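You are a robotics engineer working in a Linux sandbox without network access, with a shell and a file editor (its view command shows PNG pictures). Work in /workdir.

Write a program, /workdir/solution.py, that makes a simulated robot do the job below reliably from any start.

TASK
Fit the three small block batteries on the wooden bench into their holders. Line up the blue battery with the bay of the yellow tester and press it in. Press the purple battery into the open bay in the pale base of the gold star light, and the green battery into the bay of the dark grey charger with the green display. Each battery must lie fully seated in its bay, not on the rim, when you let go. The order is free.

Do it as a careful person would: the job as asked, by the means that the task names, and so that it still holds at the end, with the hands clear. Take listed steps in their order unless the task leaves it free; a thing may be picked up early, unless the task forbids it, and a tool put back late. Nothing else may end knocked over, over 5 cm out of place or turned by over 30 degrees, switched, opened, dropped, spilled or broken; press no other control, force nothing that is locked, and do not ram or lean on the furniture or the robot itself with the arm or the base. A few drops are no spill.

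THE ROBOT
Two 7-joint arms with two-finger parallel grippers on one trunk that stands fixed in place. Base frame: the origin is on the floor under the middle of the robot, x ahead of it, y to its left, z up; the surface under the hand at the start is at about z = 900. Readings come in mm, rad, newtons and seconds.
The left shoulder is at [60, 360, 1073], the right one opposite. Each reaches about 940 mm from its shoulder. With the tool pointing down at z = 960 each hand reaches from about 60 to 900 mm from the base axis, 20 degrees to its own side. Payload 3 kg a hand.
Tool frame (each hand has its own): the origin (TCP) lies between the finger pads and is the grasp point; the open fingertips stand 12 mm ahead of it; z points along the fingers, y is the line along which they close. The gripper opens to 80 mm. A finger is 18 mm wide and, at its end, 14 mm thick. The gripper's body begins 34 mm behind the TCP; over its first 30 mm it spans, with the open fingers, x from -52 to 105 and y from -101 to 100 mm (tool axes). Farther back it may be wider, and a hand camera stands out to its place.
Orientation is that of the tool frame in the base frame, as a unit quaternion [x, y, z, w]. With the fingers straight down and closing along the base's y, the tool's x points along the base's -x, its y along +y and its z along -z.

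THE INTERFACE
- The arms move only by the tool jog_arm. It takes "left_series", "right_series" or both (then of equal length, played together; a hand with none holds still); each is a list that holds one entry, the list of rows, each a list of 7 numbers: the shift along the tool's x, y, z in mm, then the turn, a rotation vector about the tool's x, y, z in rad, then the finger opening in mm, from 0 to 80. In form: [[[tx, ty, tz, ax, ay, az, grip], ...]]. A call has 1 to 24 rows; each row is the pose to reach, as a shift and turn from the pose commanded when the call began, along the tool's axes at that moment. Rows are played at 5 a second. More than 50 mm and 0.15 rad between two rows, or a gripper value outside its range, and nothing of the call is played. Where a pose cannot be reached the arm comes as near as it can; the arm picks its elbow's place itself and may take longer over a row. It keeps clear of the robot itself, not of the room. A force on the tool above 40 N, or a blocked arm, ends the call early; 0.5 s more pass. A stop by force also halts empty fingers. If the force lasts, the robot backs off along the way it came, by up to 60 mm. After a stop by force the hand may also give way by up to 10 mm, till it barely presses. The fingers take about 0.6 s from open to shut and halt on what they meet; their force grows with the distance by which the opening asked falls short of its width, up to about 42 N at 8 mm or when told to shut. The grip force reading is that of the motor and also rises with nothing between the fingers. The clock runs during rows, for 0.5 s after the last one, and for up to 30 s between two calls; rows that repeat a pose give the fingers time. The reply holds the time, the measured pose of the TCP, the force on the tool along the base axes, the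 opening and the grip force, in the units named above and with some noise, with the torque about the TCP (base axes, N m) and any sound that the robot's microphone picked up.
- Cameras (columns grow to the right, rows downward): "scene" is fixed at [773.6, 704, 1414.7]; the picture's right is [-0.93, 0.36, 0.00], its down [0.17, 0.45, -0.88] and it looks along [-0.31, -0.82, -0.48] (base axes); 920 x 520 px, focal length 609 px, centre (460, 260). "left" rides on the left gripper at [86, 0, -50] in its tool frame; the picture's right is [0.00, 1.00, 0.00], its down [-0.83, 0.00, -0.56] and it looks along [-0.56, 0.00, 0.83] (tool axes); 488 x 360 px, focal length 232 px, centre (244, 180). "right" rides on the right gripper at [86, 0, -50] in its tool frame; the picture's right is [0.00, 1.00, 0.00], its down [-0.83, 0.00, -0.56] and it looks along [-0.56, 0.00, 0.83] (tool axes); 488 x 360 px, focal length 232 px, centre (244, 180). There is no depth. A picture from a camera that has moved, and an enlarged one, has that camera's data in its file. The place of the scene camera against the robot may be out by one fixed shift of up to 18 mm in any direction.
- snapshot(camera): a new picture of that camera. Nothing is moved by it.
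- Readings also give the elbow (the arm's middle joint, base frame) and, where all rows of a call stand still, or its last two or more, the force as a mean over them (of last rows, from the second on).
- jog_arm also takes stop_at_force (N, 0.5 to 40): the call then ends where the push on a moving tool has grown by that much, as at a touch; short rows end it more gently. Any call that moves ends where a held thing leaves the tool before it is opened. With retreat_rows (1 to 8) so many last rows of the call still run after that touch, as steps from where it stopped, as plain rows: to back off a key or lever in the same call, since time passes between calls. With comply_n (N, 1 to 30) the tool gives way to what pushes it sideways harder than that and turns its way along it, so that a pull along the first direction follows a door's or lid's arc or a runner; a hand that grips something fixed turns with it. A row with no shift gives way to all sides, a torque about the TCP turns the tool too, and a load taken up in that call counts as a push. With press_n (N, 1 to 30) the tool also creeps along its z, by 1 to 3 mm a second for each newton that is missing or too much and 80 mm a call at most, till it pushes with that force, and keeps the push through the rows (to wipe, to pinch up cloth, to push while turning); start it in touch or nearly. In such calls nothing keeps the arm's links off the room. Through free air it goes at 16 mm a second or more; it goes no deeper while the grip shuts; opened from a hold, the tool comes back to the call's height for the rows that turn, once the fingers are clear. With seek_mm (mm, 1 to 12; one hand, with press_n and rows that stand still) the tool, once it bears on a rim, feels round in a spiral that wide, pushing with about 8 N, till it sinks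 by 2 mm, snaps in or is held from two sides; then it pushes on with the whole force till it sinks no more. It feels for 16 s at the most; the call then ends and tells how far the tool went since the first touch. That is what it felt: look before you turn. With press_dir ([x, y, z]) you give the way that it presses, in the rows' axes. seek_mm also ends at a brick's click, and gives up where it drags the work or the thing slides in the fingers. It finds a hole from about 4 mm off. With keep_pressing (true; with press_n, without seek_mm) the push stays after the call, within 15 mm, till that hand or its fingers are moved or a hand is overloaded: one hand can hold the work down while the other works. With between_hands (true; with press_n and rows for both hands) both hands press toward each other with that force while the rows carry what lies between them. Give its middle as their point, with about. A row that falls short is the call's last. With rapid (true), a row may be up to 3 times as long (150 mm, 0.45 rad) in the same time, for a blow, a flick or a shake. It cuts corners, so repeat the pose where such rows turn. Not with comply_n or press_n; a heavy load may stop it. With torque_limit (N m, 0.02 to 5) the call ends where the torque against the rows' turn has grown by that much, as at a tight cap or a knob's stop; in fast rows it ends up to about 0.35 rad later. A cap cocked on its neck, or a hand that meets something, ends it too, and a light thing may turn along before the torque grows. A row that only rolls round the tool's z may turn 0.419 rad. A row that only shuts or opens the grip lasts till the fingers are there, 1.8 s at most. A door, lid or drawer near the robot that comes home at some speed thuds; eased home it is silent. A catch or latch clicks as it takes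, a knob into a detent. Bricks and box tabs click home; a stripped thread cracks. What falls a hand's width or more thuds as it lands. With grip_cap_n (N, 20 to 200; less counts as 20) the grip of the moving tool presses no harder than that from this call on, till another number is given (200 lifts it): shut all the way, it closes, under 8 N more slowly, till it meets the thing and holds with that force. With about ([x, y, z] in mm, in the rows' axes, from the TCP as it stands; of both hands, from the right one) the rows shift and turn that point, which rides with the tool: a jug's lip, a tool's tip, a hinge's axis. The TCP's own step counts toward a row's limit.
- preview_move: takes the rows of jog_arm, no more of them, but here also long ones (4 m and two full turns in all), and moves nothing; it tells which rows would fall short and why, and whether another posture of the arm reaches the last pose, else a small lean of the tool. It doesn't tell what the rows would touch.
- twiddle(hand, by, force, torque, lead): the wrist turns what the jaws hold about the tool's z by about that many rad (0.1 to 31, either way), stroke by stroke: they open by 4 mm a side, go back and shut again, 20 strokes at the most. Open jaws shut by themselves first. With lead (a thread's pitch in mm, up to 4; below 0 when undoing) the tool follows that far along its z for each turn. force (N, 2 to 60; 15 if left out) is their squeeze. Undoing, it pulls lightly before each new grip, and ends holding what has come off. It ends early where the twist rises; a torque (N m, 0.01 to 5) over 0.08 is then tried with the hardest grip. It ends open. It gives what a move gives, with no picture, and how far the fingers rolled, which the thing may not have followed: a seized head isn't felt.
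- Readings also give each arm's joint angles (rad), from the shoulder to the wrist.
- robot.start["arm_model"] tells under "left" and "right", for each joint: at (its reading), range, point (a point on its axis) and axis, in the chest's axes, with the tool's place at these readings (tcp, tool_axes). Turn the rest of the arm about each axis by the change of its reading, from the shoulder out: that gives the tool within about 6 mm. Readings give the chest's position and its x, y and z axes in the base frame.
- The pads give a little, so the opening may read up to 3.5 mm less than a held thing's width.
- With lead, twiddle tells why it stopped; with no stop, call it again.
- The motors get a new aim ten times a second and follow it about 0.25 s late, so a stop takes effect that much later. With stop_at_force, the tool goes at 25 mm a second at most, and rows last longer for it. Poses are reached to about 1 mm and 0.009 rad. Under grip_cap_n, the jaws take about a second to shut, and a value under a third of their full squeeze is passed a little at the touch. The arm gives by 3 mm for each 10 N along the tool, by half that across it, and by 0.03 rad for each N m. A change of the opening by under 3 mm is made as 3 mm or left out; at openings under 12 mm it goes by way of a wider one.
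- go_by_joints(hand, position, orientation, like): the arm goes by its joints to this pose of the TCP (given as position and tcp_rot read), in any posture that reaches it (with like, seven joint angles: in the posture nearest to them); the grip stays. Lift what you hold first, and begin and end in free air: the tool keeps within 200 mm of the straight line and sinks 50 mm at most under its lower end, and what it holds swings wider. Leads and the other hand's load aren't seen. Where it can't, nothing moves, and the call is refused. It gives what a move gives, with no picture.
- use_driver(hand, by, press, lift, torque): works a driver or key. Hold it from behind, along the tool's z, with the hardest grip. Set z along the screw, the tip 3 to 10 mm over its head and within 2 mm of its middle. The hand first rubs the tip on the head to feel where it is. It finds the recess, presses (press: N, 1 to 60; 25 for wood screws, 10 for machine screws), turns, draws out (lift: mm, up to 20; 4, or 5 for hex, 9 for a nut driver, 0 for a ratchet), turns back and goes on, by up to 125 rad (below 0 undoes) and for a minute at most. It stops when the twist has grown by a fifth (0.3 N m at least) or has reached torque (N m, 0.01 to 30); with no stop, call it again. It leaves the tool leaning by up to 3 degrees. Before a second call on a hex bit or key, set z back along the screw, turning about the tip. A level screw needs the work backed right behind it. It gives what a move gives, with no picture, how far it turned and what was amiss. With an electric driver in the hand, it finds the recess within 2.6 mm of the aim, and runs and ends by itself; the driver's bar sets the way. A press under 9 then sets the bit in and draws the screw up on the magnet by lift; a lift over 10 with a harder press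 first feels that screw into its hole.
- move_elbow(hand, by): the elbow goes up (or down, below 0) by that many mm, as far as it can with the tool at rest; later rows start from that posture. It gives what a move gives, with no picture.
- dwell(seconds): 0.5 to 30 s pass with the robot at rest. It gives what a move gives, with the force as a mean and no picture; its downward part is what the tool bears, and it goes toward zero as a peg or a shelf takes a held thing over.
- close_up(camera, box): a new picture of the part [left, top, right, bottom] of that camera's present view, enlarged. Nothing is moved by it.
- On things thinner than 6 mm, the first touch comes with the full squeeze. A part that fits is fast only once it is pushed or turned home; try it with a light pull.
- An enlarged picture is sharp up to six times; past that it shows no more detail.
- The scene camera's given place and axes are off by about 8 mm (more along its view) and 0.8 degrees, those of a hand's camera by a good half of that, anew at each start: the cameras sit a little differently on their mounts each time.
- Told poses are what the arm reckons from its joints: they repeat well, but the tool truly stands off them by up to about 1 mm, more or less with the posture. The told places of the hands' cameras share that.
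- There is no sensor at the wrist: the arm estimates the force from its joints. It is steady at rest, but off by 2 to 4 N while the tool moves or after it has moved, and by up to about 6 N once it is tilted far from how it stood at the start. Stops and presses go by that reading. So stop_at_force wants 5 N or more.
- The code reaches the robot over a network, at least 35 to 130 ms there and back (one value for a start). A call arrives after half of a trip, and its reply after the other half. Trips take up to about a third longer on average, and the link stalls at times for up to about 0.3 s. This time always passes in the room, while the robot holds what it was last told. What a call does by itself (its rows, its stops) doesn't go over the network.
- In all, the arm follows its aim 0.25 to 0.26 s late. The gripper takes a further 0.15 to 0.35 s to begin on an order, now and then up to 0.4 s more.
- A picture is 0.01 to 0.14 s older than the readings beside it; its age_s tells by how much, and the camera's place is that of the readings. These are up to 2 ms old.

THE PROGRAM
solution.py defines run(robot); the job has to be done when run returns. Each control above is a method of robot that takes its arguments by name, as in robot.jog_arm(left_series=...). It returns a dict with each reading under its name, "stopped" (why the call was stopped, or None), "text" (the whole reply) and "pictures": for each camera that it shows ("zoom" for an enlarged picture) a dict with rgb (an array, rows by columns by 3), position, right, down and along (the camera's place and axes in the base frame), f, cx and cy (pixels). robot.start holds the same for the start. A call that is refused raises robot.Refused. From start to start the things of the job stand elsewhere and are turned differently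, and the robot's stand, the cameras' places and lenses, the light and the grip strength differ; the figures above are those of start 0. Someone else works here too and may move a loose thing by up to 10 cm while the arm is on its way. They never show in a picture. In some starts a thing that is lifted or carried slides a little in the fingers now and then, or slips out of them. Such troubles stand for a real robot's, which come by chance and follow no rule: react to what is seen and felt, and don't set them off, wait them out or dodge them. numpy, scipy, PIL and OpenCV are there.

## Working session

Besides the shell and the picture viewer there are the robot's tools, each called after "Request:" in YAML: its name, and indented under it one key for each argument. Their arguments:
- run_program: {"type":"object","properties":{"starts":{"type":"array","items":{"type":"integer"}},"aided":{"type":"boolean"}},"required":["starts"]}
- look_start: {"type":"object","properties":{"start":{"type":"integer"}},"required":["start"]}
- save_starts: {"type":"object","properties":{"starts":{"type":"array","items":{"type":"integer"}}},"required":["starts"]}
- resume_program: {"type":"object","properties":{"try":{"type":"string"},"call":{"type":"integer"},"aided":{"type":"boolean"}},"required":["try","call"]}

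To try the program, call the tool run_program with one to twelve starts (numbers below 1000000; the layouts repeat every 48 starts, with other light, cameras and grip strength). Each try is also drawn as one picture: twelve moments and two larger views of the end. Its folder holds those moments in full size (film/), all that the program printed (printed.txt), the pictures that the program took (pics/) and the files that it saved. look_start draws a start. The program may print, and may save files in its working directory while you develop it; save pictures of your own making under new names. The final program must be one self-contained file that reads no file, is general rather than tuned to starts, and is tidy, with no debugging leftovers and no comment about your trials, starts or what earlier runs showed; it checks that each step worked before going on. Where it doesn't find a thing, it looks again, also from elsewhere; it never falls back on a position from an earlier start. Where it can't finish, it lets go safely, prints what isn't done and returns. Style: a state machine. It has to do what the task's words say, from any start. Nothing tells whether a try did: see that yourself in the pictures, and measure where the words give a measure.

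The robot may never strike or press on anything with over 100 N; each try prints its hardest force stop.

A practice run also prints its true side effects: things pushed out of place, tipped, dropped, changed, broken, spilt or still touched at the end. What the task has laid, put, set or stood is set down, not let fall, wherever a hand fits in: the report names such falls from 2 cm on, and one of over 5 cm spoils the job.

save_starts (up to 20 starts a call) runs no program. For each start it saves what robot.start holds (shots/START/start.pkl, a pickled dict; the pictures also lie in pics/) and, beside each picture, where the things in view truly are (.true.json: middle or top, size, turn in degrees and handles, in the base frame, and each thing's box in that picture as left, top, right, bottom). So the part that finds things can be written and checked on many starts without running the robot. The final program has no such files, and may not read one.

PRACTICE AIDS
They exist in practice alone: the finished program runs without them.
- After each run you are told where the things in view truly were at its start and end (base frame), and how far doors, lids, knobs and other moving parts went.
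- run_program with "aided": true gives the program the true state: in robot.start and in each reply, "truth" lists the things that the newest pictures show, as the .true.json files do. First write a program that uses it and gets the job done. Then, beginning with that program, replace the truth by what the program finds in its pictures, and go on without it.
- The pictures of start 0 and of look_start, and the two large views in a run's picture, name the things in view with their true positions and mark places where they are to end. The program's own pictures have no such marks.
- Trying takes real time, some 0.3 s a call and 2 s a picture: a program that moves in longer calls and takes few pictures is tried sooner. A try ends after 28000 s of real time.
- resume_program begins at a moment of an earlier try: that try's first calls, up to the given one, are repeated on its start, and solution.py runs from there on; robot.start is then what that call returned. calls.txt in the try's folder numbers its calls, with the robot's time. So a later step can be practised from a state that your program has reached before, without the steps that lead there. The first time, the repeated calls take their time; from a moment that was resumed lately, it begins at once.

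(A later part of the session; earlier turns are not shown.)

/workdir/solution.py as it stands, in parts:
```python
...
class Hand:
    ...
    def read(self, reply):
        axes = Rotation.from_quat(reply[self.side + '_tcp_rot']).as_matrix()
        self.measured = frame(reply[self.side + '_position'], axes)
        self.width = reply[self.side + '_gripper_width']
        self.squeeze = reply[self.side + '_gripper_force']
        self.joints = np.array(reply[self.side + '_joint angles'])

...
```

```bash
cd /workdir && sed -n 800,1214p final.py
```

```text
        rough, _ = spot_battery(view, colour, self.bays)
        if rough is None:
            return self.locate
        rough = search_battery(view, colour, rough)
        fitted = fit_battery(view, colour, rough, [20, 20, 10, 0.05, 0.05, 0.3])
        battery = orient(view, rough if fitted is None else fitted, belief)
        in_bay = is_seated(battery, self.bays[colour], 7)
        self.may_lean = fitted is None or in_bay or battery[2, 3] > rough[2, 3] + 4
        if self.may_lean:
            battery[2, 3] = rough[2, 3]     # so that it is gripped as low as there is room
        self.batteries[colour] = battery
        return self.press_home if in_bay else self.plan

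    def press_home(self):
        """Press on a battery found in its bay with the fingertips, which feel if it is on the floor."""
        hand, bay = self.hand, self.bays[self.colour]
        stance = [*self.batteries[self.colour][:2, 3], bay[2, 3] + BODY[2] + tip_drop(WORK_TILT),
                  heading(bay) + 90, WORK_TILT]
        self.travel(self.route(raised(stance, 16)), 12)
        hand.press_down(PRESS)
        home = hand.stance[2] < stance[2] + 2.6
        hand.move(raised(hand.stance, HOVER))
        if not home:
            return self.plan
        self.seated.add(self.colour)
        return self.choose

    def plan(self):
        """Choose the grip for the bay if the battery lies right for it, or else one to lay it out."""
        passed_over = self.false_starts // 2 % 6        # a grip that keeps failing makes way for the next
        workable = list(islice((plan for plan in self.plans() if self.can_do(*plan)), passed_over + 1))
        if not workable:
            self.looks[self.colour] += 5
            return self.choose
        self.grip, spot = workable[-1]
        self.for_bay = spot is None
        self.false_starts += 1
        return self.approach

    def approach(self):
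        """Bring the open fingers round the battery, looking again on the way down."""
        hand, grip = self.grip.hand, self.grip
        self.take(hand)
        self.travel(self.route(grip_stance(grip, self.batteries[self.colour]))[:-1], grip_opening(grip))
        for _ in range(3 if self.for_bay else 1):
            battery = belief = self.batteries[self.colour]
            if not self.may_lean and self.false_starts < 4:     # else the look from above has to do
                battery = fit_battery(hand.look_at(belief[:3, 3], 42), self.colour, belief, [5, 5, 2, 0.02, 0.02, 0.1])
            if battery is None or norm((battery - belief)[:3, 3]) > 7:
                return self.withdraw
            self.batteries[self.colour] = battery
            stance = grip_stance(grip, battery)
            off = stance - hand.stance
            if abs(off[2]) < 0.5 and norm(off[:2]) < 1.2:
                break
            if off[2] < -10:
                hand.move(raised(stance, 16))
            if not hand.feel(stance, 3):
                return self.withdraw
        return self.pick_up

    def pick_up(self):
        """Shut the fingers and make sure that they have the battery."""
        hand = self.hand
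        hand.grip(0)
        if not hand.holds() or not -3.5 < hand.width - BODY[self.grip.axis] < TERMINALS + 2:
            hand.grip(grip_opening(self.grip))
            return self.withdraw
        self.misses, self.origin = 0, hand.stance
        self.load = inv(hand.tool) @ as_gripped(self.grip, self.batteries[self.colour])
        self.load[1, 3] = -self.load[1, 0] * max(hand.width - BODY[0], 0) / 2       # the jaws centre it
        return self.carry if self.for_bay else self.lay_out

    def lay_out(self):
        """Carry the battery to a free spot before its holder, turned for the grip for the bay."""
        for _, spot in self.spots(self.hand, self.load, self.hand.stance[4])[:8]:
            with suppress(NoWay):
                self.bring(*self.route(raised(spot, 12)))
                self.used_spots.append((tool_pose(spot) @ self.load)[:2, 3])
                return self.set_down
        raise NoWay

    def set_down(self):
        """Lower the battery till it touches, and let go."""
        hand = self.hand
        lowest = place(hand.tool @ self.load, CORNERS * (BODY - ROUNDING * 0.3))[:, 2].min()
        hand.feel(raised(hand.stance, max(BENCH - 0.7 - lowest, BENCH + 1 - fingertips(hand.stance))), 1.6)
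        self.let_go()
        return self.withdraw

    def carry(self):
        """Bring the battery up to its holder, and see that the holder is still there."""
        hand, colour = self.hand, self.colour
        self.bring(*self.route(self.before_bay(125)))
        bay = fit_bay(hand.look_at(self.bays[colour][:3, 3], 45), self.bays[colour])
        if bay is None:
            return self.put_back
        self.bays[colour] = bay
        return self.line_up

    def put_back(self):
        """The holder is not where it was: return the battery to its place, and search anew."""
        self.bring(*self.route(raised(self.origin, 12)))
        self.set_down()
        del self.bays[self.colour]
        return self.withdraw

    def line_up(self):
        """Just short of the bay, see it and the held battery in one picture and line them up."""
        hand, colour = self.hand, self.colour
        for _ in range(3):
            self.bring(self.before_bay(34))
            view = hand.look_at(place(self.bays[colour], (0, -15, 15)), 46)
            bay, battery = fit_bay(view, self.bays[colour]), self.see_load(view)
            if battery is None or slant(battery) > 14:
                return self.lay_out
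            if fingertips(hand.stance) - underside(battery) < HIGH_GRIP - 2.5:
                return self.lay_out
            if bay is None:
                return self.miss(self.carry)
            self.bays[colour] = bay
            if abs(place(inv(bay), battery[:3, 3])[0] - SEAT[0]) < 1.5:
                break
        return self.insert

    def insert(self):
        """Lower the battery into the bay and press it home; let go only if it is down on the floor."""
        hand, bay = self.hand, self.bays[self.colour]
        above = self.before_bay(0)
        self.bring(above)
        tool = inv(bay @ frame(SEAT + (0, 0, OVER_BAY))) @ tool_pose(above)
        tools = [bay @ frame(SEAT + row[:3]) @ turn('y', row[3]) @ tool for row in in_steps(INSERTION, 1.6, 3)]
        hand.play(tools, stop_at_force=TOUCH)
        if hand.stance[2] < above[2] - OVER_BAY + 4:
            hand.press_down(PRESS)
        self.see_load(hand.look_at(place(bay, SEAT), 42))
        if not hand.holds() or not is_seated(hand.tool @ self.load, bay, 2.7):
            self.bring(raised(hand.stance, above[2] - hand.stance[2]))
            return self.miss(self.line_up)
        self.let_go()
        hand.move(raised(hand.stance, HOVER))
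        return self.check

    def check(self):
        """With the fingers off it, see from close above that the battery lies flat on the bay's floor."""
        hand, colour, bay = self.hand, self.colour, self.bays[self.colour]
        stance = [*place(bay, (0, -camera_ahead(WORK_TILT), 62)), heading(bay) + 90, WORK_TILT]
        hand.move(hand.wound(stance))
        view = hand.look_at(place(bay, SEAT), 38)
        battery = fit_battery(view, colour, self.batteries[colour], [5, 5, 5, 0.03, 0.03, 0.1])
        if battery is None or not is_seated(orient(view, battery, battery), bay, 2):
            return self.locate
        self.batteries[colour] = battery
        self.seated.add(colour)
        return self.choose

    def review(self):
        """See once more that each battery is in its bay, since someone else works here too."""
        self.reviewed = True
        for colour in [colour for colour in reversed(HOLDERS) if colour in self.seated and colour != self.colour]:
            self.colour = colour
            self.go_above(self.bays[colour][:3, 3])
            if colour not in self.observe() or not self.at_bay():
                self.seated.remove(colour)
        return self.choose

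    def withdraw(self):
        """Lift the empty hand clear."""
        hand, self.load = self.hand, None
        if hand.stance[2] < TRAVEL_HEIGHT - HOVER:
            hand.move(hand.drawn_in(raised(hand.stance, HOVER)))
        return self.survey if self.missing() or self.colour is None else self.locate

    def recover(self):
        """After a hindrance: put a held battery down, or note where it left the hand, and look anew."""
        if self.load is None:
            return self.withdraw
        if self.hand.holds():
            return self.lay_out if self.hindrances < 3 else self.set_down
        self.batteries[self.colour] = self.hand.tool @ self.load
        return self.withdraw

    def abort(self):
        """The arm is hindered again and again: put down what it holds, and stop."""
        if self.load is not None and self.hand.holds():
            with suppress(Hindered):
                self.set_down()
        return self.finish

    def finish(self):
        for hand in self.hands:
            with suppress(Hindered):
                self.park(hand)

    # ---- looking

    def missing(self):
        return [colour for colour in HOLDERS
                if colour not in self.given_up and not (colour in self.bays and colour in self.batteries)]

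    def at_bay(self):
        return norm(self.batteries[self.colour][:2, 3] - place(self.bays[self.colour], SEAT)[:2]) < 12

    def observe(self):
        """Note from a wide view what is new or has been moved; gives the batteries in view."""
        view, seen = self.hand.look(), []
        if not self.hand.calibrated:
            return seen
        for colour in HOLDERS:
            rough, known = find_holder(view, colour), self.bays.get(colour)
            if rough is not None and (known is None or norm((rough - known)[:2, 3]) > 15):
                bay = fit_bay(self.hand.look_at(rough[:3, 3], 55), rough)
                if bay is not None:
                    self.bays[colour] = bay
                elif known is not None and norm(rough[:2, 3] - view.eye[:2]) < 60:    # its bay may be filled
                    self.bays[colour] = rough
        for colour in HOLDERS:
            rough, misfit = spot_battery(view, colour, self.bays)
            known = self.batteries.get(colour)
            if rough is not None:
                seen.append(colour)
                if known is None or colour == self.colour or misfit < 3 and norm((rough - known)[:2, 3]) > 8:
                    self.batteries[colour] = rough
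        return seen

    def see_load(self, view):
        """Where the held battery is, which may have slid in the fingers; None if it is not seen there."""
        battery = fit_battery(view, self.colour, view.tool @ self.load, [0.15, 3, 1.5, 0.12, 0.02, 0.03])
        if battery is not None:
            self.load = inv(view.tool) @ battery
            self.load[1, 3] = 0
        return battery

    # ---- moving

    def hand_for(self, point):
        return self.hands[0 if point[1] > 0 else 1]

    def take(self, hand):
        """Make this the hand at work, in a good posture and with the other one out of its way."""
        for each in self.hands:
            if each is not hand or each.twisted():
                self.park(each)
        self.hand = hand

    def park(self, hand):
        """Rest a hand at its side.  A twisted arm may fall short; it backs off and goes on by its joints."""
        if norm(hand.stance - hand.rest) > 10:
            self.hand = hand
            up = hand.drawn_in(raised(hand.stance, hand.rest[2] - hand.stance[2]))
            straight_back = [up, np.r_[hand.rest[:3], up[3:]], hand.rest]
            with suppress(Hindered):
                hand.move(*next(self.ways(hand, hand.stance, hand.rest), straight_back))
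        if hand.stance[2] < TRAVEL_HEIGHT - HOVER:
            raise Hindered('the hand did not get clear of the bench')
        if norm((hand.stance - hand.rest)[:2]) > 150:
            with suppress(Hindered):
                hand.move(np.r_[hand.rest[:2], hand.stance[2:]])
        if hand.twisted() or norm(hand.stance - hand.rest) > 10:
            hand.untwist()

    def travel(self, way, opening):
        """Take the empty hand along a way, setting its fingers once it is up."""
        hand = self.hand
        if hand.opening != opening and hand.stance[2] < TRAVEL_HEIGHT - HOVER:
            hand.move(*way[:2])
            way = way[2:]
        hand.opening = float(opening)
        hand.move(*way)

    def go_above(self, point):
        """Have a camera look straight down on a point, or as nearly so as there is room."""
        self.take(self.hand_for(point))
        for back, yaw in product((0, 30, 70), (self.hand.bearing(point), 0)):
            x, y, _ = place(level(point, yaw), (-camera_ahead(LOOK_TILT) - back, 0, 0))
            with suppress(NoWay):
                return self.travel(self.route(self.hand.drawn_in([x, y, TRAVEL_HEIGHT, yaw, LOOK_TILT])), 80)
        raise NoWay

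    def bring(self, *way):
        """Follow a way; the battery must still be in the fingers at its end."""
        self.false_starts = 0
        self.hand.move(*way)
        if not self.hand.holds():
            raise Hindered('the battery slipped out')

    def let_go(self):
        self.batteries[self.colour], self.load = self.hand.tool @ self.load, None
        self.hand.grip(min(self.hand.width + 11, 80))

    def before_bay(self, distance):
        """The stance that holds the battery in line with its bay, that far in front and above the rim."""
        bay = self.bays[self.colour]
        middle = place(bay, SEAT + (0, -distance, OVER_BAY))
        return stance_for(self.hand, self.load, WORK_TILT, middle, heading(bay))

    def miss(self, again):
        """Try a state again, or after three misses put the battery down to start afresh."""
        self.misses += 1
        return again if self.misses < 3 else self.lay_out

    # ---- planning

    def obstacles(self):
        boxes = [(bay, np.array([x0, y0, -50]), np.array([x1, y1, top]))
                 for colour, bay in self.bays.items() for x0, x1, y0, y1, top in HOLDERS[colour].blocks]
        half = BODY / 2 + (TERMINALS, 1, 1)
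        return boxes + [(pose, -half, half) for colour, pose in self.batteries.items() if colour != self.colour]

    def ways(self, hand, start, goal, load=None):
        """An empty hand travels high; a battery is carried just over what lies in its way."""
        if load is None:
            points, lowest = hand_points(60, 60), TRAVEL_HEIGHT
        else:
            width = np.abs(load[1, :3]) @ BODY
            gripped_at = start if self.load is None else self.origin
            points, lowest = hand_points(width, width, load), gripped_at[2] + 15
        return find_ways(hand, start, goal, points, self.obstacles(), lowest)

    def route(self, goal):
        """A clear way in reach for the hand at work."""
        for way in islice(self.ways(self.hand, self.hand.stance, goal, self.load), 4):
            if self.hand.reaches(way):
                return way
        raise NoWay

    def plans(self):
        """Grips for the battery at work, the best first, each with the spot to lay it out or None."""
        battery = self.batteries[self.colour]
        for grip in self.bay_grips(battery):
            yield grip, None
        for skew, aside in product((0, 15, -15, 30, -30), (0, -6, 6)):
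            yield from islice(self.lay_out_plans(battery, skew, aside), 8)

    def bay_grips(self, battery):
        """The grips by which a battery at this pose can go straight into its bay."""
        bay, grips = self.bays[self.colour], []
        if not self.may_lean and slant(battery) < 8 and abs(wrap(heading(battery) - heading(bay))) < 45:
            for hand in sorted(self.hands, key=lambda hand: -hand.outward * (bay + battery)[1, 3]):
                grip = bay_grip(hand)
                stances = [grip_stance(grip, pose) for pose in (battery, bay @ frame(SEAT + (0, 0, OVER_BAY)))]
                if hand.leeway(stances).min() > 5 and clearance(stances[0], grip_points(grip), self.obstacles()) > 5:
                    grips.append(grip)
        return grips

    def spots(self, hand, load, tilt):
        """Stances that set a held battery down before its holder, with their costs, the best first.

        A battery whose label is not up is also rolled over in the hand, so that it tips a face on;
        a label that ends on the side is turned to the robot, from where the next roll brings it up.
        """
        bay, options = self.bays[self.colour], []
        label_up = (tool_pose([0, 0, 0, 0, tilt]) @ load)[2, 2] > 0.7
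        for end_tilt in [tilt] + [end for end in (tilt - 70, tilt + 70) if -26 < end < 46 and not label_up]:
            held = tool_pose([0, 0, 0, 0, end_tilt]) @ load
            half_height = np.abs(held[2, :3]) @ BODY / 2
            awkward = 30 * abs(held[2, 0]) - 40 * held[2, 2]        # on end is bad, label up is good
            yaw = heading(bay) + (heading(held) - heading(held, 2) - 90) * (abs(held[2, 2]) < 0.7)
            for x, y, twist in product(range(-150, 151, 50), (-115, -165, -205), (0, -30, 30, -90, 90, 180)):
                middle = [*place(bay, (x, y, 0))[:2], BENCH + half_height]
                used = sum(norm(spot - middle[:2]) < 20 for spot in self.used_spots)        # try another
                cost = abs(x) / 40 - y / 50 + abs(twist) / 15 + 25 * (abs(twist) > 45) + awkward + 3 * used
                options.append((cost, stance_for(hand, load, end_tilt, middle, yaw + twist),
                                grip_stance(bay_grip(hand), level(middle, heading(bay) + twist))))
        costs, stances, next_stances = (np.array(column) for column in zip(*options))
        short = np.maximum(BENCH + 1 - fingertips(stances), 0)      # where they would touch first
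        stances[:, 2] += short
        obstacles = self.obstacles()
        gaps = clearance(stances, hand_points(25, 60, load), obstacles)
        next_gaps = clearance(next_stances, grip_points(bay_grip(hand)), obstacles)
        around = clearance(stances, load[None, :3, 3], obstacles)
        leeway = hand.leeway(raised(stances, HOVER))
        costs += 4 * short + 25 * (next_gaps < 12) - np.minimum(gaps, 15) - np.minimum(leeway, 20) / 4 - around / 2
        usable = (gaps > 4) & (around > 30) & (leeway > 0) & (short < 6)
        return [(costs[i], stances[i]) for i in np.argsort(costs) if usable[i]]

    def lay_out_plans(self, battery, skew, aside):
        """Pairs of a grip and a stance to set the battery down, the best first."""
        obstacles, ranked, plans = self.obstacles(), [], []
        axes = [axis for axis in ((1, 2) if skew else (0, 1, 2)) if axis != np.abs(battery[2, :3]).argmax()]
        for hand, axis, height, gap in product(self.hands, axes, (3, 6, 8.5, 10.5, 12.5), (7, 3.5)):
            grips = [Grip(hand, axis, sign, tilt, height, gap, skew, aside)
                     for sign, tilt in product((1, -1), range(-25, 46, 5))]
            stances, points = np.array([grip_stance(grip, battery) for grip in grips]), grip_points(grips[0])
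            gaps = clearance(stances, points, obstacles)
            leeway = np.minimum(hand.leeway(stances), hand.leeway(raised(stances, HOVER)))
            sideways = place(tool_pose(stances), points)[..., 1] * np.sign(battery[1, 3])
            costs = (-2 * np.minimum(gaps, 8) - np.minimum(leeway, 20) / 4 + np.abs(stances[:, 4]) / 10
                     + height ** 2 / 20 + (axis == 0) - gap / 2 + sideways.max(1) / 40 + 2 * (hand is not self.hand))
            ranked += [(cost, grip) for cost, grip, ok in zip(costs, grips, (gaps > 0.5) & (leeway > 0)) if ok]
        kinds = set()
        for cost, grip in sorted(ranked, key=lambda entry: entry[0]):
            rolls = slant(battery) > 45 and grip.tilt in (-25, 45)
            kind = grip.hand, grip.axis, grip.sign, (grip.tilt, grip.height) if rolls else grip.tilt // 25
            if kind not in kinds:
                kinds.add(kind)
                load = inv(tool_pose(grip_stance(grip, battery))) @ as_gripped(grip, battery)
                plans += [(cost + more, grip, spot) for more, spot in self.spots(grip.hand, load, grip.tilt)[:1]]
        for _, grip, spot in sorted(plans, key=lambda plan: plan[0]):
            yield grip, spot

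    def can_do(self, grip, spot):
        """Whether there is a way to the grip, and from there to the spot or, with none, into the bay."""
        hand, battery = grip.hand, self.batteries[self.colour]
        self.take(hand)
        stance = grip_stance(grip, battery)
        if spot is None:
            spot = grip_stance(grip, self.bays[self.colour] @ frame(SEAT))
        there = next(self.ways(hand, hand.stance, stance), None)
        onward = next(self.ways(hand, stance, spot, inv(tool_pose(stance)) @ as_gripped(grip, battery)), None)
        return bool(there and onward) and hand.reaches(there + onward)


def run(robot):
    Job(robot).run()
```

```bash
cd /workdir && (python -m pyflakes solution.py || true) 2>&1 | head; python - <<'E'
import ast,re
src=open('solution.py').read()
t=ast.parse(src)
names=set()
for n in ast.walk(t):
    if isinstance(n,(ast.FunctionDef,ast.ClassDef)): names.add(n.name)
    if isinstance(n,ast.Name) and isinstance(n.ctx,ast.Store): names.add(n.id)
    if isinstance(n,ast.Attribute) and isinstance(n.ctx,ast.Store): names.add(n.attr)
    if isinstance(n,ast.alias): names.add(n.asname or n.name)
for n in sorted(names):
    if len(re.findall(r'\b'+re.escape(n)+r'\b',src))<2: print('once',n)
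print(max(len(l) for l in src.splitlines()))
print([l for l in src.splitlines() if re.search(r'open\(|print\(|truth|log\b|pickle',l)])
E
md5sum solution.py
```

```text
python3.13: No module named pyflakes
121
['        self.brightness = np.log(self.rgb.mean(2) + 10)', '    red, green, blue = cv2.split(np.log(np.float32(rgb) + 12))', "                print(f'Not done: the {colour} battery is not seated in the {holder.name}; {reason}.')"]
29ffc1c0acd8e3620f97884dba8eadcc  solution.py
```

Request:
run_program:
  starts: [309,310,311,312,313,314,315,316,317,318]

```text
start 309: the program ran to its end; ended at 302 s after 162 calls; force stops 0; side effects: none; picture: runs/031_start309/film.png
truly, at the start (base frame, mm): rechargeable battery middle [568.0, 241.0, 908.0], turned -152.0 degrees; battery tester bay top [803.0, 150.0, 930.0], turned -90.0 degrees; rechargeable battery middle [494.0, -211.0, 908.0], turned 98.0 degrees; star light battery bay top [793.0, -345.0, 922.0], turned -90.0 degrees; rechargeable battery middle [517.0, -49.0, 908.0], turned -107.0 degrees; battery charger bay top [780.0, -60.0, 932.0], turned -90.0 degrees; battery tester test key middle [712.0, 150.0, 931.0], slid to -0.0 (shut 0.0, open 2.0); battery tester middle [758.0, 150.0, 921.0], turned -90.0 degrees; bubble machine power switch middle [888.0, 410.0, 1103.0], slid to -0.0 (shut 0.0, open 2.0); bubble wand wheel middle [823.0, 470.0, 1060.0], turned to 0.0 degrees (shut 0.0, open 360.0); battery charger middle [760.0, -60.0, 922.0], turned -90.0 degrees; star marquee light middle [828.0, -380.0, 1075.0], turned -90.0 degrees; star light battery lid middle [830.0, -345.0, 954.0], turned to 85.0 degrees (shut 0.0, open 85.0)
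truly, at the end (base frame, mm): rechargeable battery middle [803.0, 148.0, 939.0], turned -90.0 degrees; battery tester bay top [803.0, 148.0, 930.0], turned -91.0 degrees; rechargeable battery middle [794.0, -346.0, 931.0], turned -90.0 degrees; star light battery bay top [793.0, -346.0, 922.0], turned -90.0 degrees; rechargeable battery middle [780.0, -61.0, 941.0], turned -90.0 degrees; battery charger bay top [780.0, -61.0, 932.0], turned -90.0 degrees; bubble mix beaker middle [568.0, 550.0, 970.0], turned 180.0 degrees; bubble wand wheel middle [823.0, 470.0, 1060.0], turned to 0.0 degrees (shut 0.0, open 360.0); star marquee light power switch middle [783.0, -441.0, 923.0], slid to -0.0 (shut 0.0, open 2.0); bubble feed cup middle [793.0, 470.0, 951.0], turned 180.0 degrees; battery tester test key middle [712.0, 149.0, 931.0], slid to -0.0 (shut 0.0, open 2.0); star marquee light middle [828.0, -380.0, 1075.0], turned -90.0 degrees; hire bench first drawer middle [651.0, 342.0, 797.0], slid to 0.0 (shut 0.0, open 320.0); bubble machine power switch middle [888.0, 410.0, 1103.0], slid to -0.0 (shut 0.0, open 2.0); star light battery lid middle [830.0, -345.0, 954.0], turned to 85.0 degrees (shut 0.0, open 85.0)
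truly, parts that move: battery tester test key slides from 0 (shut) to 2 (open) mm: -0 at the start, -0 to -0 on the way, -0 at the end; bubble machine power switch slides from 0 (shut) to 2 (open) mm: -0 at the start, -0 to -0 on the way, -0 at the end; bubble wand wheel turns from 0 (shut) to 360 (open) degrees: 0 at the start, 0 to 0 on the way, 0 at the end; star light battery lid turns from 0 (shut) to 85 (open) degrees: 85 at the start, 85 to 85 on the way, 85 at the end; star marquee light power switch slides from 0 (shut) to 2 (open) mm: -0 at the start, -0 to -0 on the way, -0 at the end; hire bench first drawer slides from 0 (shut) to 320 (open) mm: 0 at the start, 0 to 0 on the way, 0 at the end; hire bench second drawer slides from 0 (shut) to 320 (open) mm: 0 at the start, 0 to 0 on the way, 0 at the end

start 310: the program ran to its end; ended at 660 s after 308 calls; force stops 0; side effects: none; picture: runs/031_start310/film.png
truly, at the start (base frame, mm): rechargeable battery middle [540.0, 76.0, 908.0], turned 3.0 degrees; battery tester bay top [803.0, 150.0, 930.0], turned -90.0 degrees; rechargeable battery middle [582.0, -447.0, 908.0], turned 56.0 degrees; star light battery bay top [793.0, -345.0, 922.0], turned -90.0 degrees; rechargeable battery middle [656.0, -213.0, 908.0], turned -16.0 degrees; battery charger bay top [780.0, -60.0, 932.0], turned -90.0 degrees; battery tester test key middle [712.0, 150.0, 931.0], slid to -0.0 (shut 0.0, open 2.0); battery tester middle [758.0, 150.0, 921.0], turned -90.0 degrees; battery charger middle [760.0, -60.0, 922.0], turned -90.0 degrees; bubble machine power switch middle [888.0, 410.0, 1103.0], slid to -0.0 (shut 0.0, open 2.0); star marquee light middle [828.0, -380.0, 1075.0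], turned -90.0 degrees; star light battery lid middle [831.0, -345.0, 954.0], turned to 85.0 degrees (shut 0.0, open 85.0); star marquee light power switch middle [783.0, -440.0, 923.0], slid to -0.0 (shut 0.0, open 2.0); bubble wand wheel middle [823.0, 470.0, 1060.0], turned to 0.0 degrees (shut 0.0, open 360.0); hire bench second drawer middle [651.0, -193.0, 797.0], slid to 0.0 (shut 0.0, open 320.0)
truly, at the end (base frame, mm): rechargeable battery middle [803.0, 148.0, 939.0], turned -90.0 degrees; battery tester bay top [803.0, 148.0, 930.0], turned -91.0 degrees; rechargeable battery middle [793.0, -346.0, 931.0], turned -90.0 degrees; star light battery bay top [793.0, -346.0, 922.0], turned -90.0 degrees; rechargeable battery middle [781.0, -61.0, 941.0], turned -90.0 degrees; battery charger bay top [781.0, -61.0, 932.0], turned -91.0 degrees; bubble mix beaker middle [568.0, 550.0, 970.0], turned 180.0 degrees; bubble wand wheel middle [823.0, 470.0, 1060.0], turned to 0.0 degrees (shut 0.0, open 360.0); star marquee light power switch middle [783.0, -441.0, 923.0], slid to -0.0 (shut 0.0, open 2.0); bubble feed cup middle [793.0, 470.0, 951.0], turned -180.0 degrees; battery tester test key middle [712.0, 150.0, 931.0], slid to -0.0 (shut 0.0, open 2.0); star marquee light middle [828.0, -381.0, 1075.0], turned -90.0 degrees; hire bench first drawer middle [651.0, 342.0, 797.0], slid to 0.0 (shut 0.0, open 320.0); bubble machine power switch middle [888.0, 410.0, 1103.0], slid to -0.0 (shut 0.0, open 2.0); star light battery lid middle [830.0, -346.0, 954.0], turned to 85.0 degrees (shut 0.0, open 85.0)
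truly, parts that move: battery tester test key slides from 0 (shut) to 2 (open) mm: -0 at the start, -0 to -0 on the way, -0 at the end; bubble machine power switch slides from 0 (shut) to 2 (open) mm: -0 at the start, -0 to -0 on the way, -0 at the end; star light battery lid turns from 0 (shut) to 85 (open) degrees: 85 at the start, 85 to 85 on the way, 85 at the end; star marquee light power switch slides from 0 (shut) to 2 (open) mm: -0 at the start, -0 to -0 on the way, -0 at the end; bubble wand wheel turns from 0 (shut) to 360 (open) degrees: 0 at the start, 0 to 0 on the way, 0 at the end; hire bench second drawer slides from 0 (shut) to 320 (open) mm: 0 at the start, 0 to 0 on the way, 0 at the end; hire bench first drawer slides from 0 (shut) to 320 (open) mm: 0 at the start, 0 to 0 on the way, 0 at the end

start 311: the program ran to its end; ended at 434 s after 245 calls; force stops 0; side effects: none; picture: runs/031_start311/film.png
truly, at the start (base frame, mm): rechargeable battery middle [880.0, 93.0, 908.0], turned 178.0 degrees; battery tester bay top [903.0, 200.0, 930.0], turned -90.0 degrees; rechargeable battery middle [653.0, 12.0, 908.0], turned -137.0 degrees; star light battery bay top [893.0, -295.0, 922.0], turned -90.0 degrees; rechargeable battery middle [687.0, -65.0, 908.0], turned 149.0 degrees; battery charger bay top [880.0, -10.0, 932.0], turned -90.0 degrees; battery tester test key middle [812.0, 200.0, 931.0], slid to -0.0 (shut 0.0, open 2.0); star marquee light power switch middle [883.0, -390.0, 923.0], slid to -0.0 (shut 0.0, open 2.0); battery tester middle [858.0, 200.0, 921.0], turned -90.0 degrees; star marquee light middle [928.0, -330.0, 1075.0], turned -90.0 degrees; star light battery lid middle [930.0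, -295.0, 954.0], turned to 85.0 degrees (shut 0.0, open 85.0); bubble mix beaker middle [668.0, 600.0, 970.0], turned 180.0 degrees; hire bench second drawer middle [751.0, -143.0, 797.0], slid to 0.0 (shut 0.0, open 320.0)
truly, at the end (base frame, mm): rechargeable battery middle [904.0, 198.0, 939.0], turned -91.0 degrees; battery tester bay top [904.0, 197.0, 930.0], turned -91.0 degrees; rechargeable battery middle [894.0, -296.0, 931.0], turned -90.0 degrees; star light battery bay top [893.0, -296.0, 922.0], turned -90.0 degrees; rechargeable battery middle [881.0, -12.0, 941.0], turned -90.0 degrees; battery charger bay top [881.0, -11.0, 932.0], turned -91.0 degrees; bubble mix beaker middle [668.0, 600.0, 970.0], turned 180.0 degrees
truly, parts that move: battery tester test key slides from 0 (shut) to 2 (open) mm: -0 at the start, -0 to -0 on the way, -0 at the end; star marquee light power switch slides from 0 (shut) to 2 (open) mm: -0 at the start, -0 to -0 on the way, -0 at the end; star light battery lid turns from 0 (shut) to 85 (open) degrees: 85 at the start, 85 to 85 on the way, 85 at the end; hire bench second drawer slides from 0 (shut) to 320 (open) mm: 0 at the start, 0 to 0 on the way, 0 at the end; hire bench first drawer slides from 0 (shut) to 320 (open) mm: 0 at the start, 0 to 0 on the way, 0 at the end; bubble machine power switch slides from 0 (shut) to 2 (open) mm: -0 at the start, -0 to -0 on the way, -0 at the end; bubble wand wheel turns from 0 (shut) to 360 (open) degrees: 0 at the start, 0 to 0 on the way, 0 at the end

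start 312: the program ran to its end; ended at 421 s after 269 calls; force stops 0; side effects: none; picture: runs/031_start312/film.png
truly, at the start (base frame, mm): rechargeable battery middle [699.0, 151.0, 908.0], turned -154.0 degrees; battery tester bay top [903.0, 250.0, 930.0], turned -90.0 degrees; rechargeable battery middle [653.0, 52.0, 908.0], turned 30.0 degrees; star light battery bay top [893.0, -245.0, 922.0], turned -90.0 degrees; rechargeable battery middle [734.0, 227.0, 908.0], turned 6.0 degrees; battery charger bay top [880.0, 40.0, 932.0], turned -90.0 degrees; battery tester test key middle [812.0, 250.0, 931.0], slid to -0.0 (shut 0.0, open 2.0); battery tester middle [858.0, 250.0, 921.0], turned -90.0 degrees; bubble mix beaker middle [668.0, 650.0, 970.0], turned 180.0 degrees; star marquee light middle [928.0, -280.0, 1075.0], turned -90.0 degrees; star light battery lid middle [930.0, -245.0, 954.0], turned to 85.0 degrees (shut 0.0, open 85.0); star marquee light power switch middle [883.0, -340.0, 923.0], slid to -0.0 (shut 0.0, open 2.0)
truly, at the end (base frame, mm): rechargeable battery middle [904.0, 247.0, 939.0], turned -90.0 degrees; battery tester bay top [903.0, 248.0, 930.0], turned -91.0 degrees; rechargeable battery middle [893.0, -246.0, 931.0], turned -90.0 degrees; star light battery bay top [893.0, -246.0, 922.0], turned -90.0 degrees; rechargeable battery middle [881.0, 37.0, 941.0], turned -90.0 degrees; battery charger bay top [881.0, 38.0, 932.0], turned -91.0 degrees; bubble mix beaker middle [668.0, 650.0, 970.0], turned 180.0 degrees
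truly, parts that move: battery tester test key slides from 0 (shut) to 2 (open) mm: -0 at the start, -0 to -0 on the way, -0 at the end; star light battery lid turns from 0 (shut) to 85 (open) degrees: 85 at the start, 85 to 85 on the way, 85 at the end; star marquee light power switch slides from 0 (shut) to 2 (open) mm: -0 at the start, -0 to -0 on the way, -0 at the end; hire bench first drawer slides from 0 (shut) to 320 (open) mm: 0 at the start, 0 to 0 on the way, 0 at the end; bubble machine power switch slides from 0 (shut) to 2 (open) mm: -0 at the start, -0 to -0 on the way, -0 at the end; bubble wand wheel turns from 0 (shut) to 360 (open) degrees: 0 at the start, 0 to 0 on the way, 0 at the end; hire bench second drawer slides from 0 (shut) to 320 (open) mm: 0 at the start, 0 to 0 on the way, 0 at the end

start 313: the program ran to its end; ended at 328 s after 184 calls; force stops 0; side effects: none; picture: runs/031_start313/film.png
truly, at the start (base frame, mm): rechargeable battery middle [551.0, 221.0, 908.0], turned -8.0 degrees; battery tester bay top [853.0, 200.0, 930.0], turned -90.0 degrees; rechargeable battery middle [746.0, -313.0, 908.0], turned -2.0 degrees; star light battery bay top [843.0, -295.0, 922.0], turned -90.0 degrees; rechargeable battery middle [544.0, -122.0, 908.0], turned -7.0 degrees; battery charger bay top [830.0, -10.0, 932.0], turned -90.0 degrees; battery tester test key middle [762.0, 200.0, 931.0], slid to -0.0 (shut 0.0, open 2.0); star marquee light middle [878.0, -330.0, 1075.0], turned -90.0 degrees; battery tester middle [808.0, 200.0, 921.0], turned -90.0 degrees; star marquee light power switch middle [833.0, -390.0, 923.0], slid to -0.0 (shut 0.0, open 2.0); star light battery lid middle [881.0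, -295.0, 954.0], turned to 85.0 degrees (shut 0.0, open 85.0); battery charger middle [810.0, -10.0, 922.0], turned -90.0 degrees
truly, at the end (base frame, mm): rechargeable battery middle [853.0, 198.0, 939.0], turned -91.0 degrees; battery tester bay top [853.0, 198.0, 930.0], turned -91.0 degrees; rechargeable battery middle [844.0, -297.0, 931.0], turned -90.0 degrees; star light battery bay top [843.0, -296.0, 922.0], turned -90.0 degrees; rechargeable battery middle [831.0, -12.0, 941.0], turned -90.0 degrees; battery charger bay top [831.0, -11.0, 932.0], turned -91.0 degrees; battery tester test key middle [762.0, 200.0, 931.0], slid to -0.0 (shut 0.0, open 2.0)
truly, parts that move: battery tester test key slides from 0 (shut) to 2 (open) mm: -0 at the start, -0 to -0 on the way, -0 at the end; star marquee light power switch slides from 0 (shut) to 2 (open) mm: -0 at the start, -0 to -0 on the way, -0 at the end; star light battery lid turns from 0 (shut) to 85 (open) degrees: 85 at the start, 85 to 85 on the way, 85 at the end; bubble wand wheel turns from 0 (shut) to 360 (open) degrees: 0 at the start, 0 to 0 on the way, 0 at the end; hire bench first drawer slides from 0 (shut) to 320 (open) mm: 0 at the start, 0 to 0 on the way, 0 at the end; hire bench second drawer slides from 0 (shut) to 320 (open) mm: 0 at the start, 0 to 0 on the way, 0 at the end; mirror ball globe turns from 0 (shut) to 360 (open) degrees: -0 at the start, -0 to -0 on the way, -0 at the end

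start 314: the program ran to its end; ended at 311 s after 172 calls; force stops 0; side effects: none; picture: runs/031_start314/film.png
truly, at the start (base frame, mm): rechargeable battery middle [626.0, 272.0, 908.0], turned 69.0 degrees; battery tester bay top [803.0, 150.0, 930.0], turned -90.0 degrees; rechargeable battery middle [552.0, -409.0, 908.0], turned -145.0 degrees; star light battery bay top [793.0, -345.0, 922.0], turned -90.0 degrees; rechargeable battery middle [550.0, -54.0, 908.0], turned 1.0 degrees; battery charger bay top [780.0, -60.0, 932.0], turned -90.0 degrees; star marquee light middle [828.0, -380.0, 1075.0], turned -90.0 degrees; star light battery lid middle [830.0, -345.0, 954.0], turned to 85.0 degrees (shut 0.0, open 85.0); battery tester test key middle [712.0, 150.0, 931.0], slid to -0.0 (shut 0.0, open 2.0); battery charger middle [760.0, -60.0, 922.0], turned -90.0 degrees; star marquee light power switch middle [783.0, -440.0, 923.0], slid to -0.0 (shut 0.0, open 2.0); hire bench second drawer middle [651.0, -193.0, 797.0], slid to 0.0 (shut 0.0, open 320.0); battery tester middle [758.0, 150.0, 921.0], turned -90.0 degrees
truly, at the end (base frame, mm): rechargeable battery middle [803.0, 149.0, 939.0], turned -90.0 degrees; battery tester bay top [803.0, 149.0, 930.0], turned -90.0 degrees; rechargeable battery middle [793.0, -347.0, 931.0], turned -90.0 degrees; star light battery bay top [793.0, -346.0, 922.0], turned -90.0 degrees; rechargeable battery middle [780.0, -61.0, 941.0], turned -90.0 degrees; battery charger bay top [781.0, -62.0, 932.0], turned -91.0 degrees; bubble mix beaker middle [568.0, 550.0, 970.0], turned 180.0 degrees; bubble wand wheel middle [823.0, 470.0, 1060.0], turned to 0.0 degrees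 (shut 0.0, open 360.0); star marquee light power switch middle [783.0, -441.0, 923.0], slid to -0.0 (shut 0.0, open 2.0); bubble feed cup middle [793.0, 470.0, 951.0], turned 180.0 degrees; battery tester test key middle [712.0, 150.0, 931.0], slid to -0.0 (shut 0.0, open 2.0); star marquee light middle [828.0, -381.0, 1075.0], turned -90.0 degrees; hire bench first drawer middle [651.0, 342.0, 797.0], slid to 0.0 (shut 0.0, open 320.0); bubble machine power switch middle [888.0, 410.0, 1103.0], slid to -0.0 (shut 0.0, open 2.0); star light battery lid middle [830.0, -346.0, 954.0], turned to 85.0 degrees (shut 0.0, open 85.0)
truly, parts that move: star light battery lid turns from 0 (shut) to 85 (open) degrees: 85 at the start, 85 to 85 on the way, 85 at the end; battery tester test key slides from 0 (shut) to 2 (open) mm: -0 at the start, -0 to -0 on the way, -0 at the end; star marquee light power switch slides from 0 (shut) to 2 (open) mm: -0 at the start, -0 to -0 on the way, -0 at the end; hire bench second drawer slides from 0 (shut) to 320 (open) mm: 0 at the start, 0 to 0 on the way, 0 at the end; bubble machine power switch slides from 0 (shut) to 2 (open) mm: -0 at the start, -0 to -0 on the way, -0 at the end; bubble wand wheel turns from 0 (shut) to 360 (open) degrees: 0 at the start, 0 to 0 on the way, 0 at the end; hire bench first drawer slides from 0 (shut) to 320 (open) mm: 0 at the start, 0 to 0 on the way, 0 at the end

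start 315: the program ran to its end; ended at 369 s after 182 calls; force stops 0; side effects: none; picture: runs/031_start315/film.png
truly, at the start (base frame, mm): rechargeable battery middle [838.0, 338.0, 908.0], turned -26.0 degrees; battery tester bay top [853.0, 250.0, 930.0], turned -90.0 degrees; rechargeable battery middle [618.0, -171.0, 908.0], turned 141.0 degrees; star light battery bay top [843.0, -245.0, 922.0], turned -90.0 degrees; rechargeable battery middle [553.0, -7.0, 908.0], turned -143.0 degrees; battery charger bay top [830.0, 40.0, 932.0], turned -90.0 degrees; battery tester test key middle [762.0, 250.0, 931.0], slid to -0.0 (shut 0.0, open 2.0); battery tester middle [808.0, 250.0, 921.0], turned -90.0 degrees; bubble wand wheel middle [873.0, 570.0, 1060.0], turned to 0.0 degrees (shut 0.0, open 360.0); bubble mix beaker middle [618.0, 650.0, 970.0], turned 180.0 degrees; bubble machine power switch middle [938.0, 510.0, 1103.0], slid to -0.0 (shut 0.0, open 2.0); bubble feed cup middle [843.0, 570.0, 951.0], turned 180.0 degrees; hire bench first drawer middle [701.0, 442.0, 797.0], slid to 0.0 (shut 0.0, open 320.0)
truly, at the end (base frame, mm): rechargeable battery middle [853.0, 248.0, 939.0], turned -90.0 degrees; battery tester bay top [853.0, 248.0, 930.0], turned -91.0 degrees; rechargeable battery middle [844.0, -246.0, 931.0], turned -90.0 degrees; star light battery bay top [843.0, -246.0, 922.0], turned -90.0 degrees; rechargeable battery middle [831.0, 37.0, 941.0], turned -90.0 degrees; battery charger bay top [831.0, 38.0, 932.0], turned -91.0 degrees; bubble mix beaker middle [618.0, 650.0, 970.0], turned 180.0 degrees; battery tester test key middle [762.0, 249.0, 931.0], slid to -0.0 (shut 0.0, open 2.0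)
truly, parts that move: battery tester test key slides from 0 (shut) to 2 (open) mm: -0 at the start, -0 to -0 on the way, -0 at the end; bubble wand wheel turns from 0 (shut) to 360 (open) degrees: 0 at the start, 0 to 0 on the way, 0 at the end; bubble machine power switch slides from 0 (shut) to 2 (open) mm: -0 at the start, -0 to -0 on the way, -0 at the end; hire bench first drawer slides from 0 (shut) to 320 (open) mm: 0 at the start, 0 to 0 on the way, 0 at the end; hire bench second drawer slides from 0 (shut) to 320 (open) mm: 0 at the start, 0 to 0 on the way, 0 at the end; star light battery lid turns from 0 (shut) to 85 (open) degrees: 85 at the start, 85 to 85 on the way, 85 at the end; star marquee light power switch slides from 0 (shut) to 2 (open) mm: -0 at the start, -0 to -0 on the way, -0 at the end; mirror ball globe turns from 0 (shut) to 360 (open) degrees: -0 at the start, -0 to -0 on the way, -0 at the end

start 316: the program ran to its end; ended at 419 s after 200 calls; force stops 0; side effects: none; picture: runs/031_start316/film.png
truly, at the start (base frame, mm): rechargeable battery middle [634.0, 222.0, 908.0], turned 144.0 degrees; battery tester bay top [853.0, 200.0, 930.0], turned -90.0 degrees; rechargeable battery middle [710.0, -109.0, 908.0], turned -96.0 degrees; star light battery bay top [843.0, -295.0, 922.0], turned -90.0 degrees; rechargeable battery middle [711.0, 2.0, 908.0], turned 115.0 degrees; battery charger bay top [830.0, -10.0, 932.0], turned -90.0 degrees; battery tester test key middle [762.0, 200.0, 931.0], slid to -0.0 (shut 0.0, open 2.0); hire bench second drawer middle [701.0, -143.0, 797.0], slid to 0.0 (shut 0.0, open 320.0); star light battery lid middle [880.0, -295.0, 954.0], turned to 85.0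 degrees (shut 0.0, open 85.0); star marquee light middle [878.0, -330.0, 1075.0], turned -90.0 degrees; battery tester middle [808.0, 200.0, 921.0], turned -90.0 degrees; star marquee light power switch middle [833.0, -390.0, 923.0], slid to -0.0 (shut 0.0, open 2.0); battery charger middle [810.0, -10.0, 922.0], turned -90.0 degrees
truly, at the end (base frame, mm): rechargeable battery middle [853.0, 198.0, 939.0], turned -90.0 degrees; battery tester bay top [853.0, 198.0, 930.0], turned -91.0 degrees; rechargeable battery middle [843.0, -297.0, 931.0], turned -90.0 degrees; star light battery bay top [843.0, -296.0, 922.0], turned -90.0 degrees; rechargeable battery middle [831.0, -12.0, 941.0], turned -90.0 degrees; battery charger bay top [831.0, -12.0, 932.0], turned -91.0 degrees; bubble mix beaker middle [618.0, 600.0, 970.0], turned 180.0 degrees; battery tester test key middle [762.0, 199.0, 931.0], slid to -0.0 (shut 0.0, open 2.0)
truly, parts that move: battery tester test key slides from 0 (shut) to 2 (open) mm: -0 at the start, -0 to -0 on the way, -0 at the end; hire bench second drawer slides from 0 (shut) to 320 (open) mm: 0 at the start, 0 to 0 on the way, 0 at the end; star light battery lid turns from 0 (shut) to 85 (open) degrees: 85 at the start, 85 to 85 on the way, 85 at the end; star marquee light power switch slides from 0 (shut) to 2 (open) mm: -0 at the start, -0 to -0 on the way, -0 at the end; bubble machine power switch slides from 0 (shut) to 2 (open) mm: -0 at the start, -0 to -0 on the way, -0 at the end; bubble wand wheel turns from 0 (shut) to 360 (open) degrees: 0 at the start, 0 to 0 on the way, 0 at the end; hire bench first drawer slides from 0 (shut) to 320 (open) mm: 0 at the start, 0 to 0 on the way, 0 at the end; mirror ball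 globe turns from 0 (shut) to 360 (open) degrees: -0 at the start, -0 to -0 on the way, -0 at the end

start 317: the program ran to its end; ended at 363 s after 194 calls; force stops 0; side effects: none; picture: runs/031_start317/film.png
truly, at the start (base frame, mm): rechargeable battery middle [759.0, 393.0, 908.0], turned -157.0 degrees; battery tester bay top [853.0, 250.0, 930.0], turned -90.0 degrees; rechargeable battery middle [572.0, -220.0, 908.0], turned -142.0 degrees; star light battery bay top [843.0, -245.0, 922.0], turned -90.0 degrees; rechargeable battery middle [638.0, -146.0, 908.0], turned -14.0 degrees; battery charger bay top [830.0, 40.0, 932.0], turned -90.0 degrees; battery tester test key middle [762.0, 250.0, 931.0], slid to -0.0 (shut 0.0, open 2.0); battery tester middle [808.0, 250.0, 921.0], turned -90.0 degrees; star marquee light middle [878.0, -280.0, 1075.0], turned -90.0 degrees; star marquee light power switch middle [833.0, -340.0, 923.0], slid to -0.0 (shut 0.0, open 2.0); star light battery lid middle [880.0, -245.0, 954.0], turned to 85.0 degrees (shut 0.0, open 85.0); bubble wand wheel middle [873.0, 570.0, 1060.0], turned to 0.0 degrees (shut 0.0, open 360.0); bubble machine power switch middle [938.0, 510.0, 1103.0], slid to -0.0 (shut 0.0, open 2.0); hire bench first drawer middle [701.0, 442.0, 797.0], slid to 0.0 (shut 0.0, open 320.0); battery charger middle [810.0, 40.0, 922.0], turned -90.0 degrees; bubble mix beaker middle [618.0, 650.0, 970.0], turned 180.0 degrees
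truly, at the end (base frame, mm): rechargeable battery middle [854.0, 247.0, 939.0], turned -90.0 degrees; battery tester bay top [853.0, 248.0, 930.0], turned -91.0 degrees; rechargeable battery middle [844.0, -246.0, 931.0], turned -90.0 degrees; star light battery bay top [843.0, -246.0, 922.0], turned -90.0 degrees; rechargeable battery middle [830.0, 37.0, 941.0], turned -90.0 degrees; battery charger bay top [831.0, 37.0, 932.0], turned -92.0 degrees; bubble mix beaker middle [618.0, 650.0, 970.0], turned 180.0 degrees; battery tester test key middle [762.0, 249.0, 931.0], slid to -0.0 (shut 0.0, open 2.0)
truly, parts that move: battery tester test key slides from 0 (shut) to 2 (open) mm: -0 at the start, -0 to -0 on the way, -0 at the end; star marquee light power switch slides from 0 (shut) to 2 (open) mm: -0 at the start, -0 to -0 on the way, -0 at the end; star light battery lid turns from 0 (shut) to 85 (open) degrees: 85 at the start, 85 to 85 on the way, 85 at the end; bubble wand wheel turns from 0 (shut) to 360 (open) degrees: 0 at the start, 0 to 0 on the way, 0 at the end; bubble machine power switch slides from 0 (shut) to 2 (open) mm: -0 at the start, -0 to -0 on the way, -0 at the end; hire bench first drawer slides from 0 (shut) to 320 (open) mm: 0 at the start, 0 to 0 on the way, 0 at the end; hire bench second drawer slides from 0 (shut) to 320 (open) mm: 0 at the start, 0 to 0 on the way, 0 at the end; mirror ball globe turns from 0 (shut) to 360 (open) degrees: -0 at the start, -0 to -0 on the way, -0 at the end

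start 318: the program ran to its end; ended at 349 s after 179 calls; force stops 0; side effects: none; picture: runs/031_start318/film.png
truly, at the start (base frame, mm): rechargeable battery middle [641.0, 186.0, 908.0], turned 157.0 degrees; battery tester bay top [853.0, 250.0, 930.0], turned -90.0 degrees; rechargeable battery middle [535.0, -92.0, 908.0], turned -68.0 degrees; star light battery bay top [843.0, -245.0, 922.0], turned -90.0 degrees; rechargeable battery middle [565.0, 103.0, 908.0], turned -58.0 degrees; battery charger bay top [830.0, 40.0, 932.0], turned -90.0 degrees; star marquee light middle [878.0, -280.0, 1075.0], turned -90.0 degrees; star marquee light power switch middle [833.0, -340.0, 923.0], slid to -0.0 (shut 0.0, open 2.0); star light battery lid middle [880.0, -245.0, 954.0], turned to 85.0 degrees (shut 0.0, open 85.0); battery tester test key middle [762.0, 250.0, 931.0], slid to -0.0 (shut 0.0, open 2.0)
truly, at the end (base frame, mm): rechargeable battery middle [853.0, 248.0, 939.0], turned -90.0 degrees; battery tester bay top [853.0, 248.0, 930.0], turned -91.0 degrees; rechargeable battery middle [843.0, -246.0, 931.0], turned -90.0 degrees; star light battery bay top [843.0, -246.0, 922.0], turned -90.0 degrees; rechargeable battery middle [830.0, 38.0, 941.0], turned -90.0 degrees; battery charger bay top [831.0, 39.0, 932.0], turned -91.0 degrees; battery tester test key middle [762.0, 249.0, 931.0], slid to -0.0 (shut 0.0, open 2.0)
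truly, parts that move: star marquee light power switch slides from 0 (shut) to 2 (open) mm: -0 at the start, -0 to -0 on the way, -0 at the end; star light battery lid turns from 0 (shut) to 85 (open) degrees: 85 at the start, 85 to 85 on the way, 85 at the end; battery tester test key slides from 0 (shut) to 2 (open) mm: -0 at the start, -0 to -0 on the way, -0 at the end; bubble machine power switch slides from 0 (shut) to 2 (open) mm: -0 at the start, -0 to -0 on the way, -0 at the end; hire bench first drawer slides from 0 (shut) to 320 (open) mm: 0 at the start, 0 to 0 on the way, 0 at the end; hire bench second drawer slides from 0 (shut) to 320 (open) mm: 0 at the start, 0 to 0 on the way, 0 at the end; mirror ball globe turns from 0 (shut) to 360 (open) degrees: -0 at the start, -0 to -0 on the way, -0 at the end; mirror ball power switch slides from 0 (shut) to 2 (open) mm: -0 at the start, -0 to -0 on the way, -0 at the end
```

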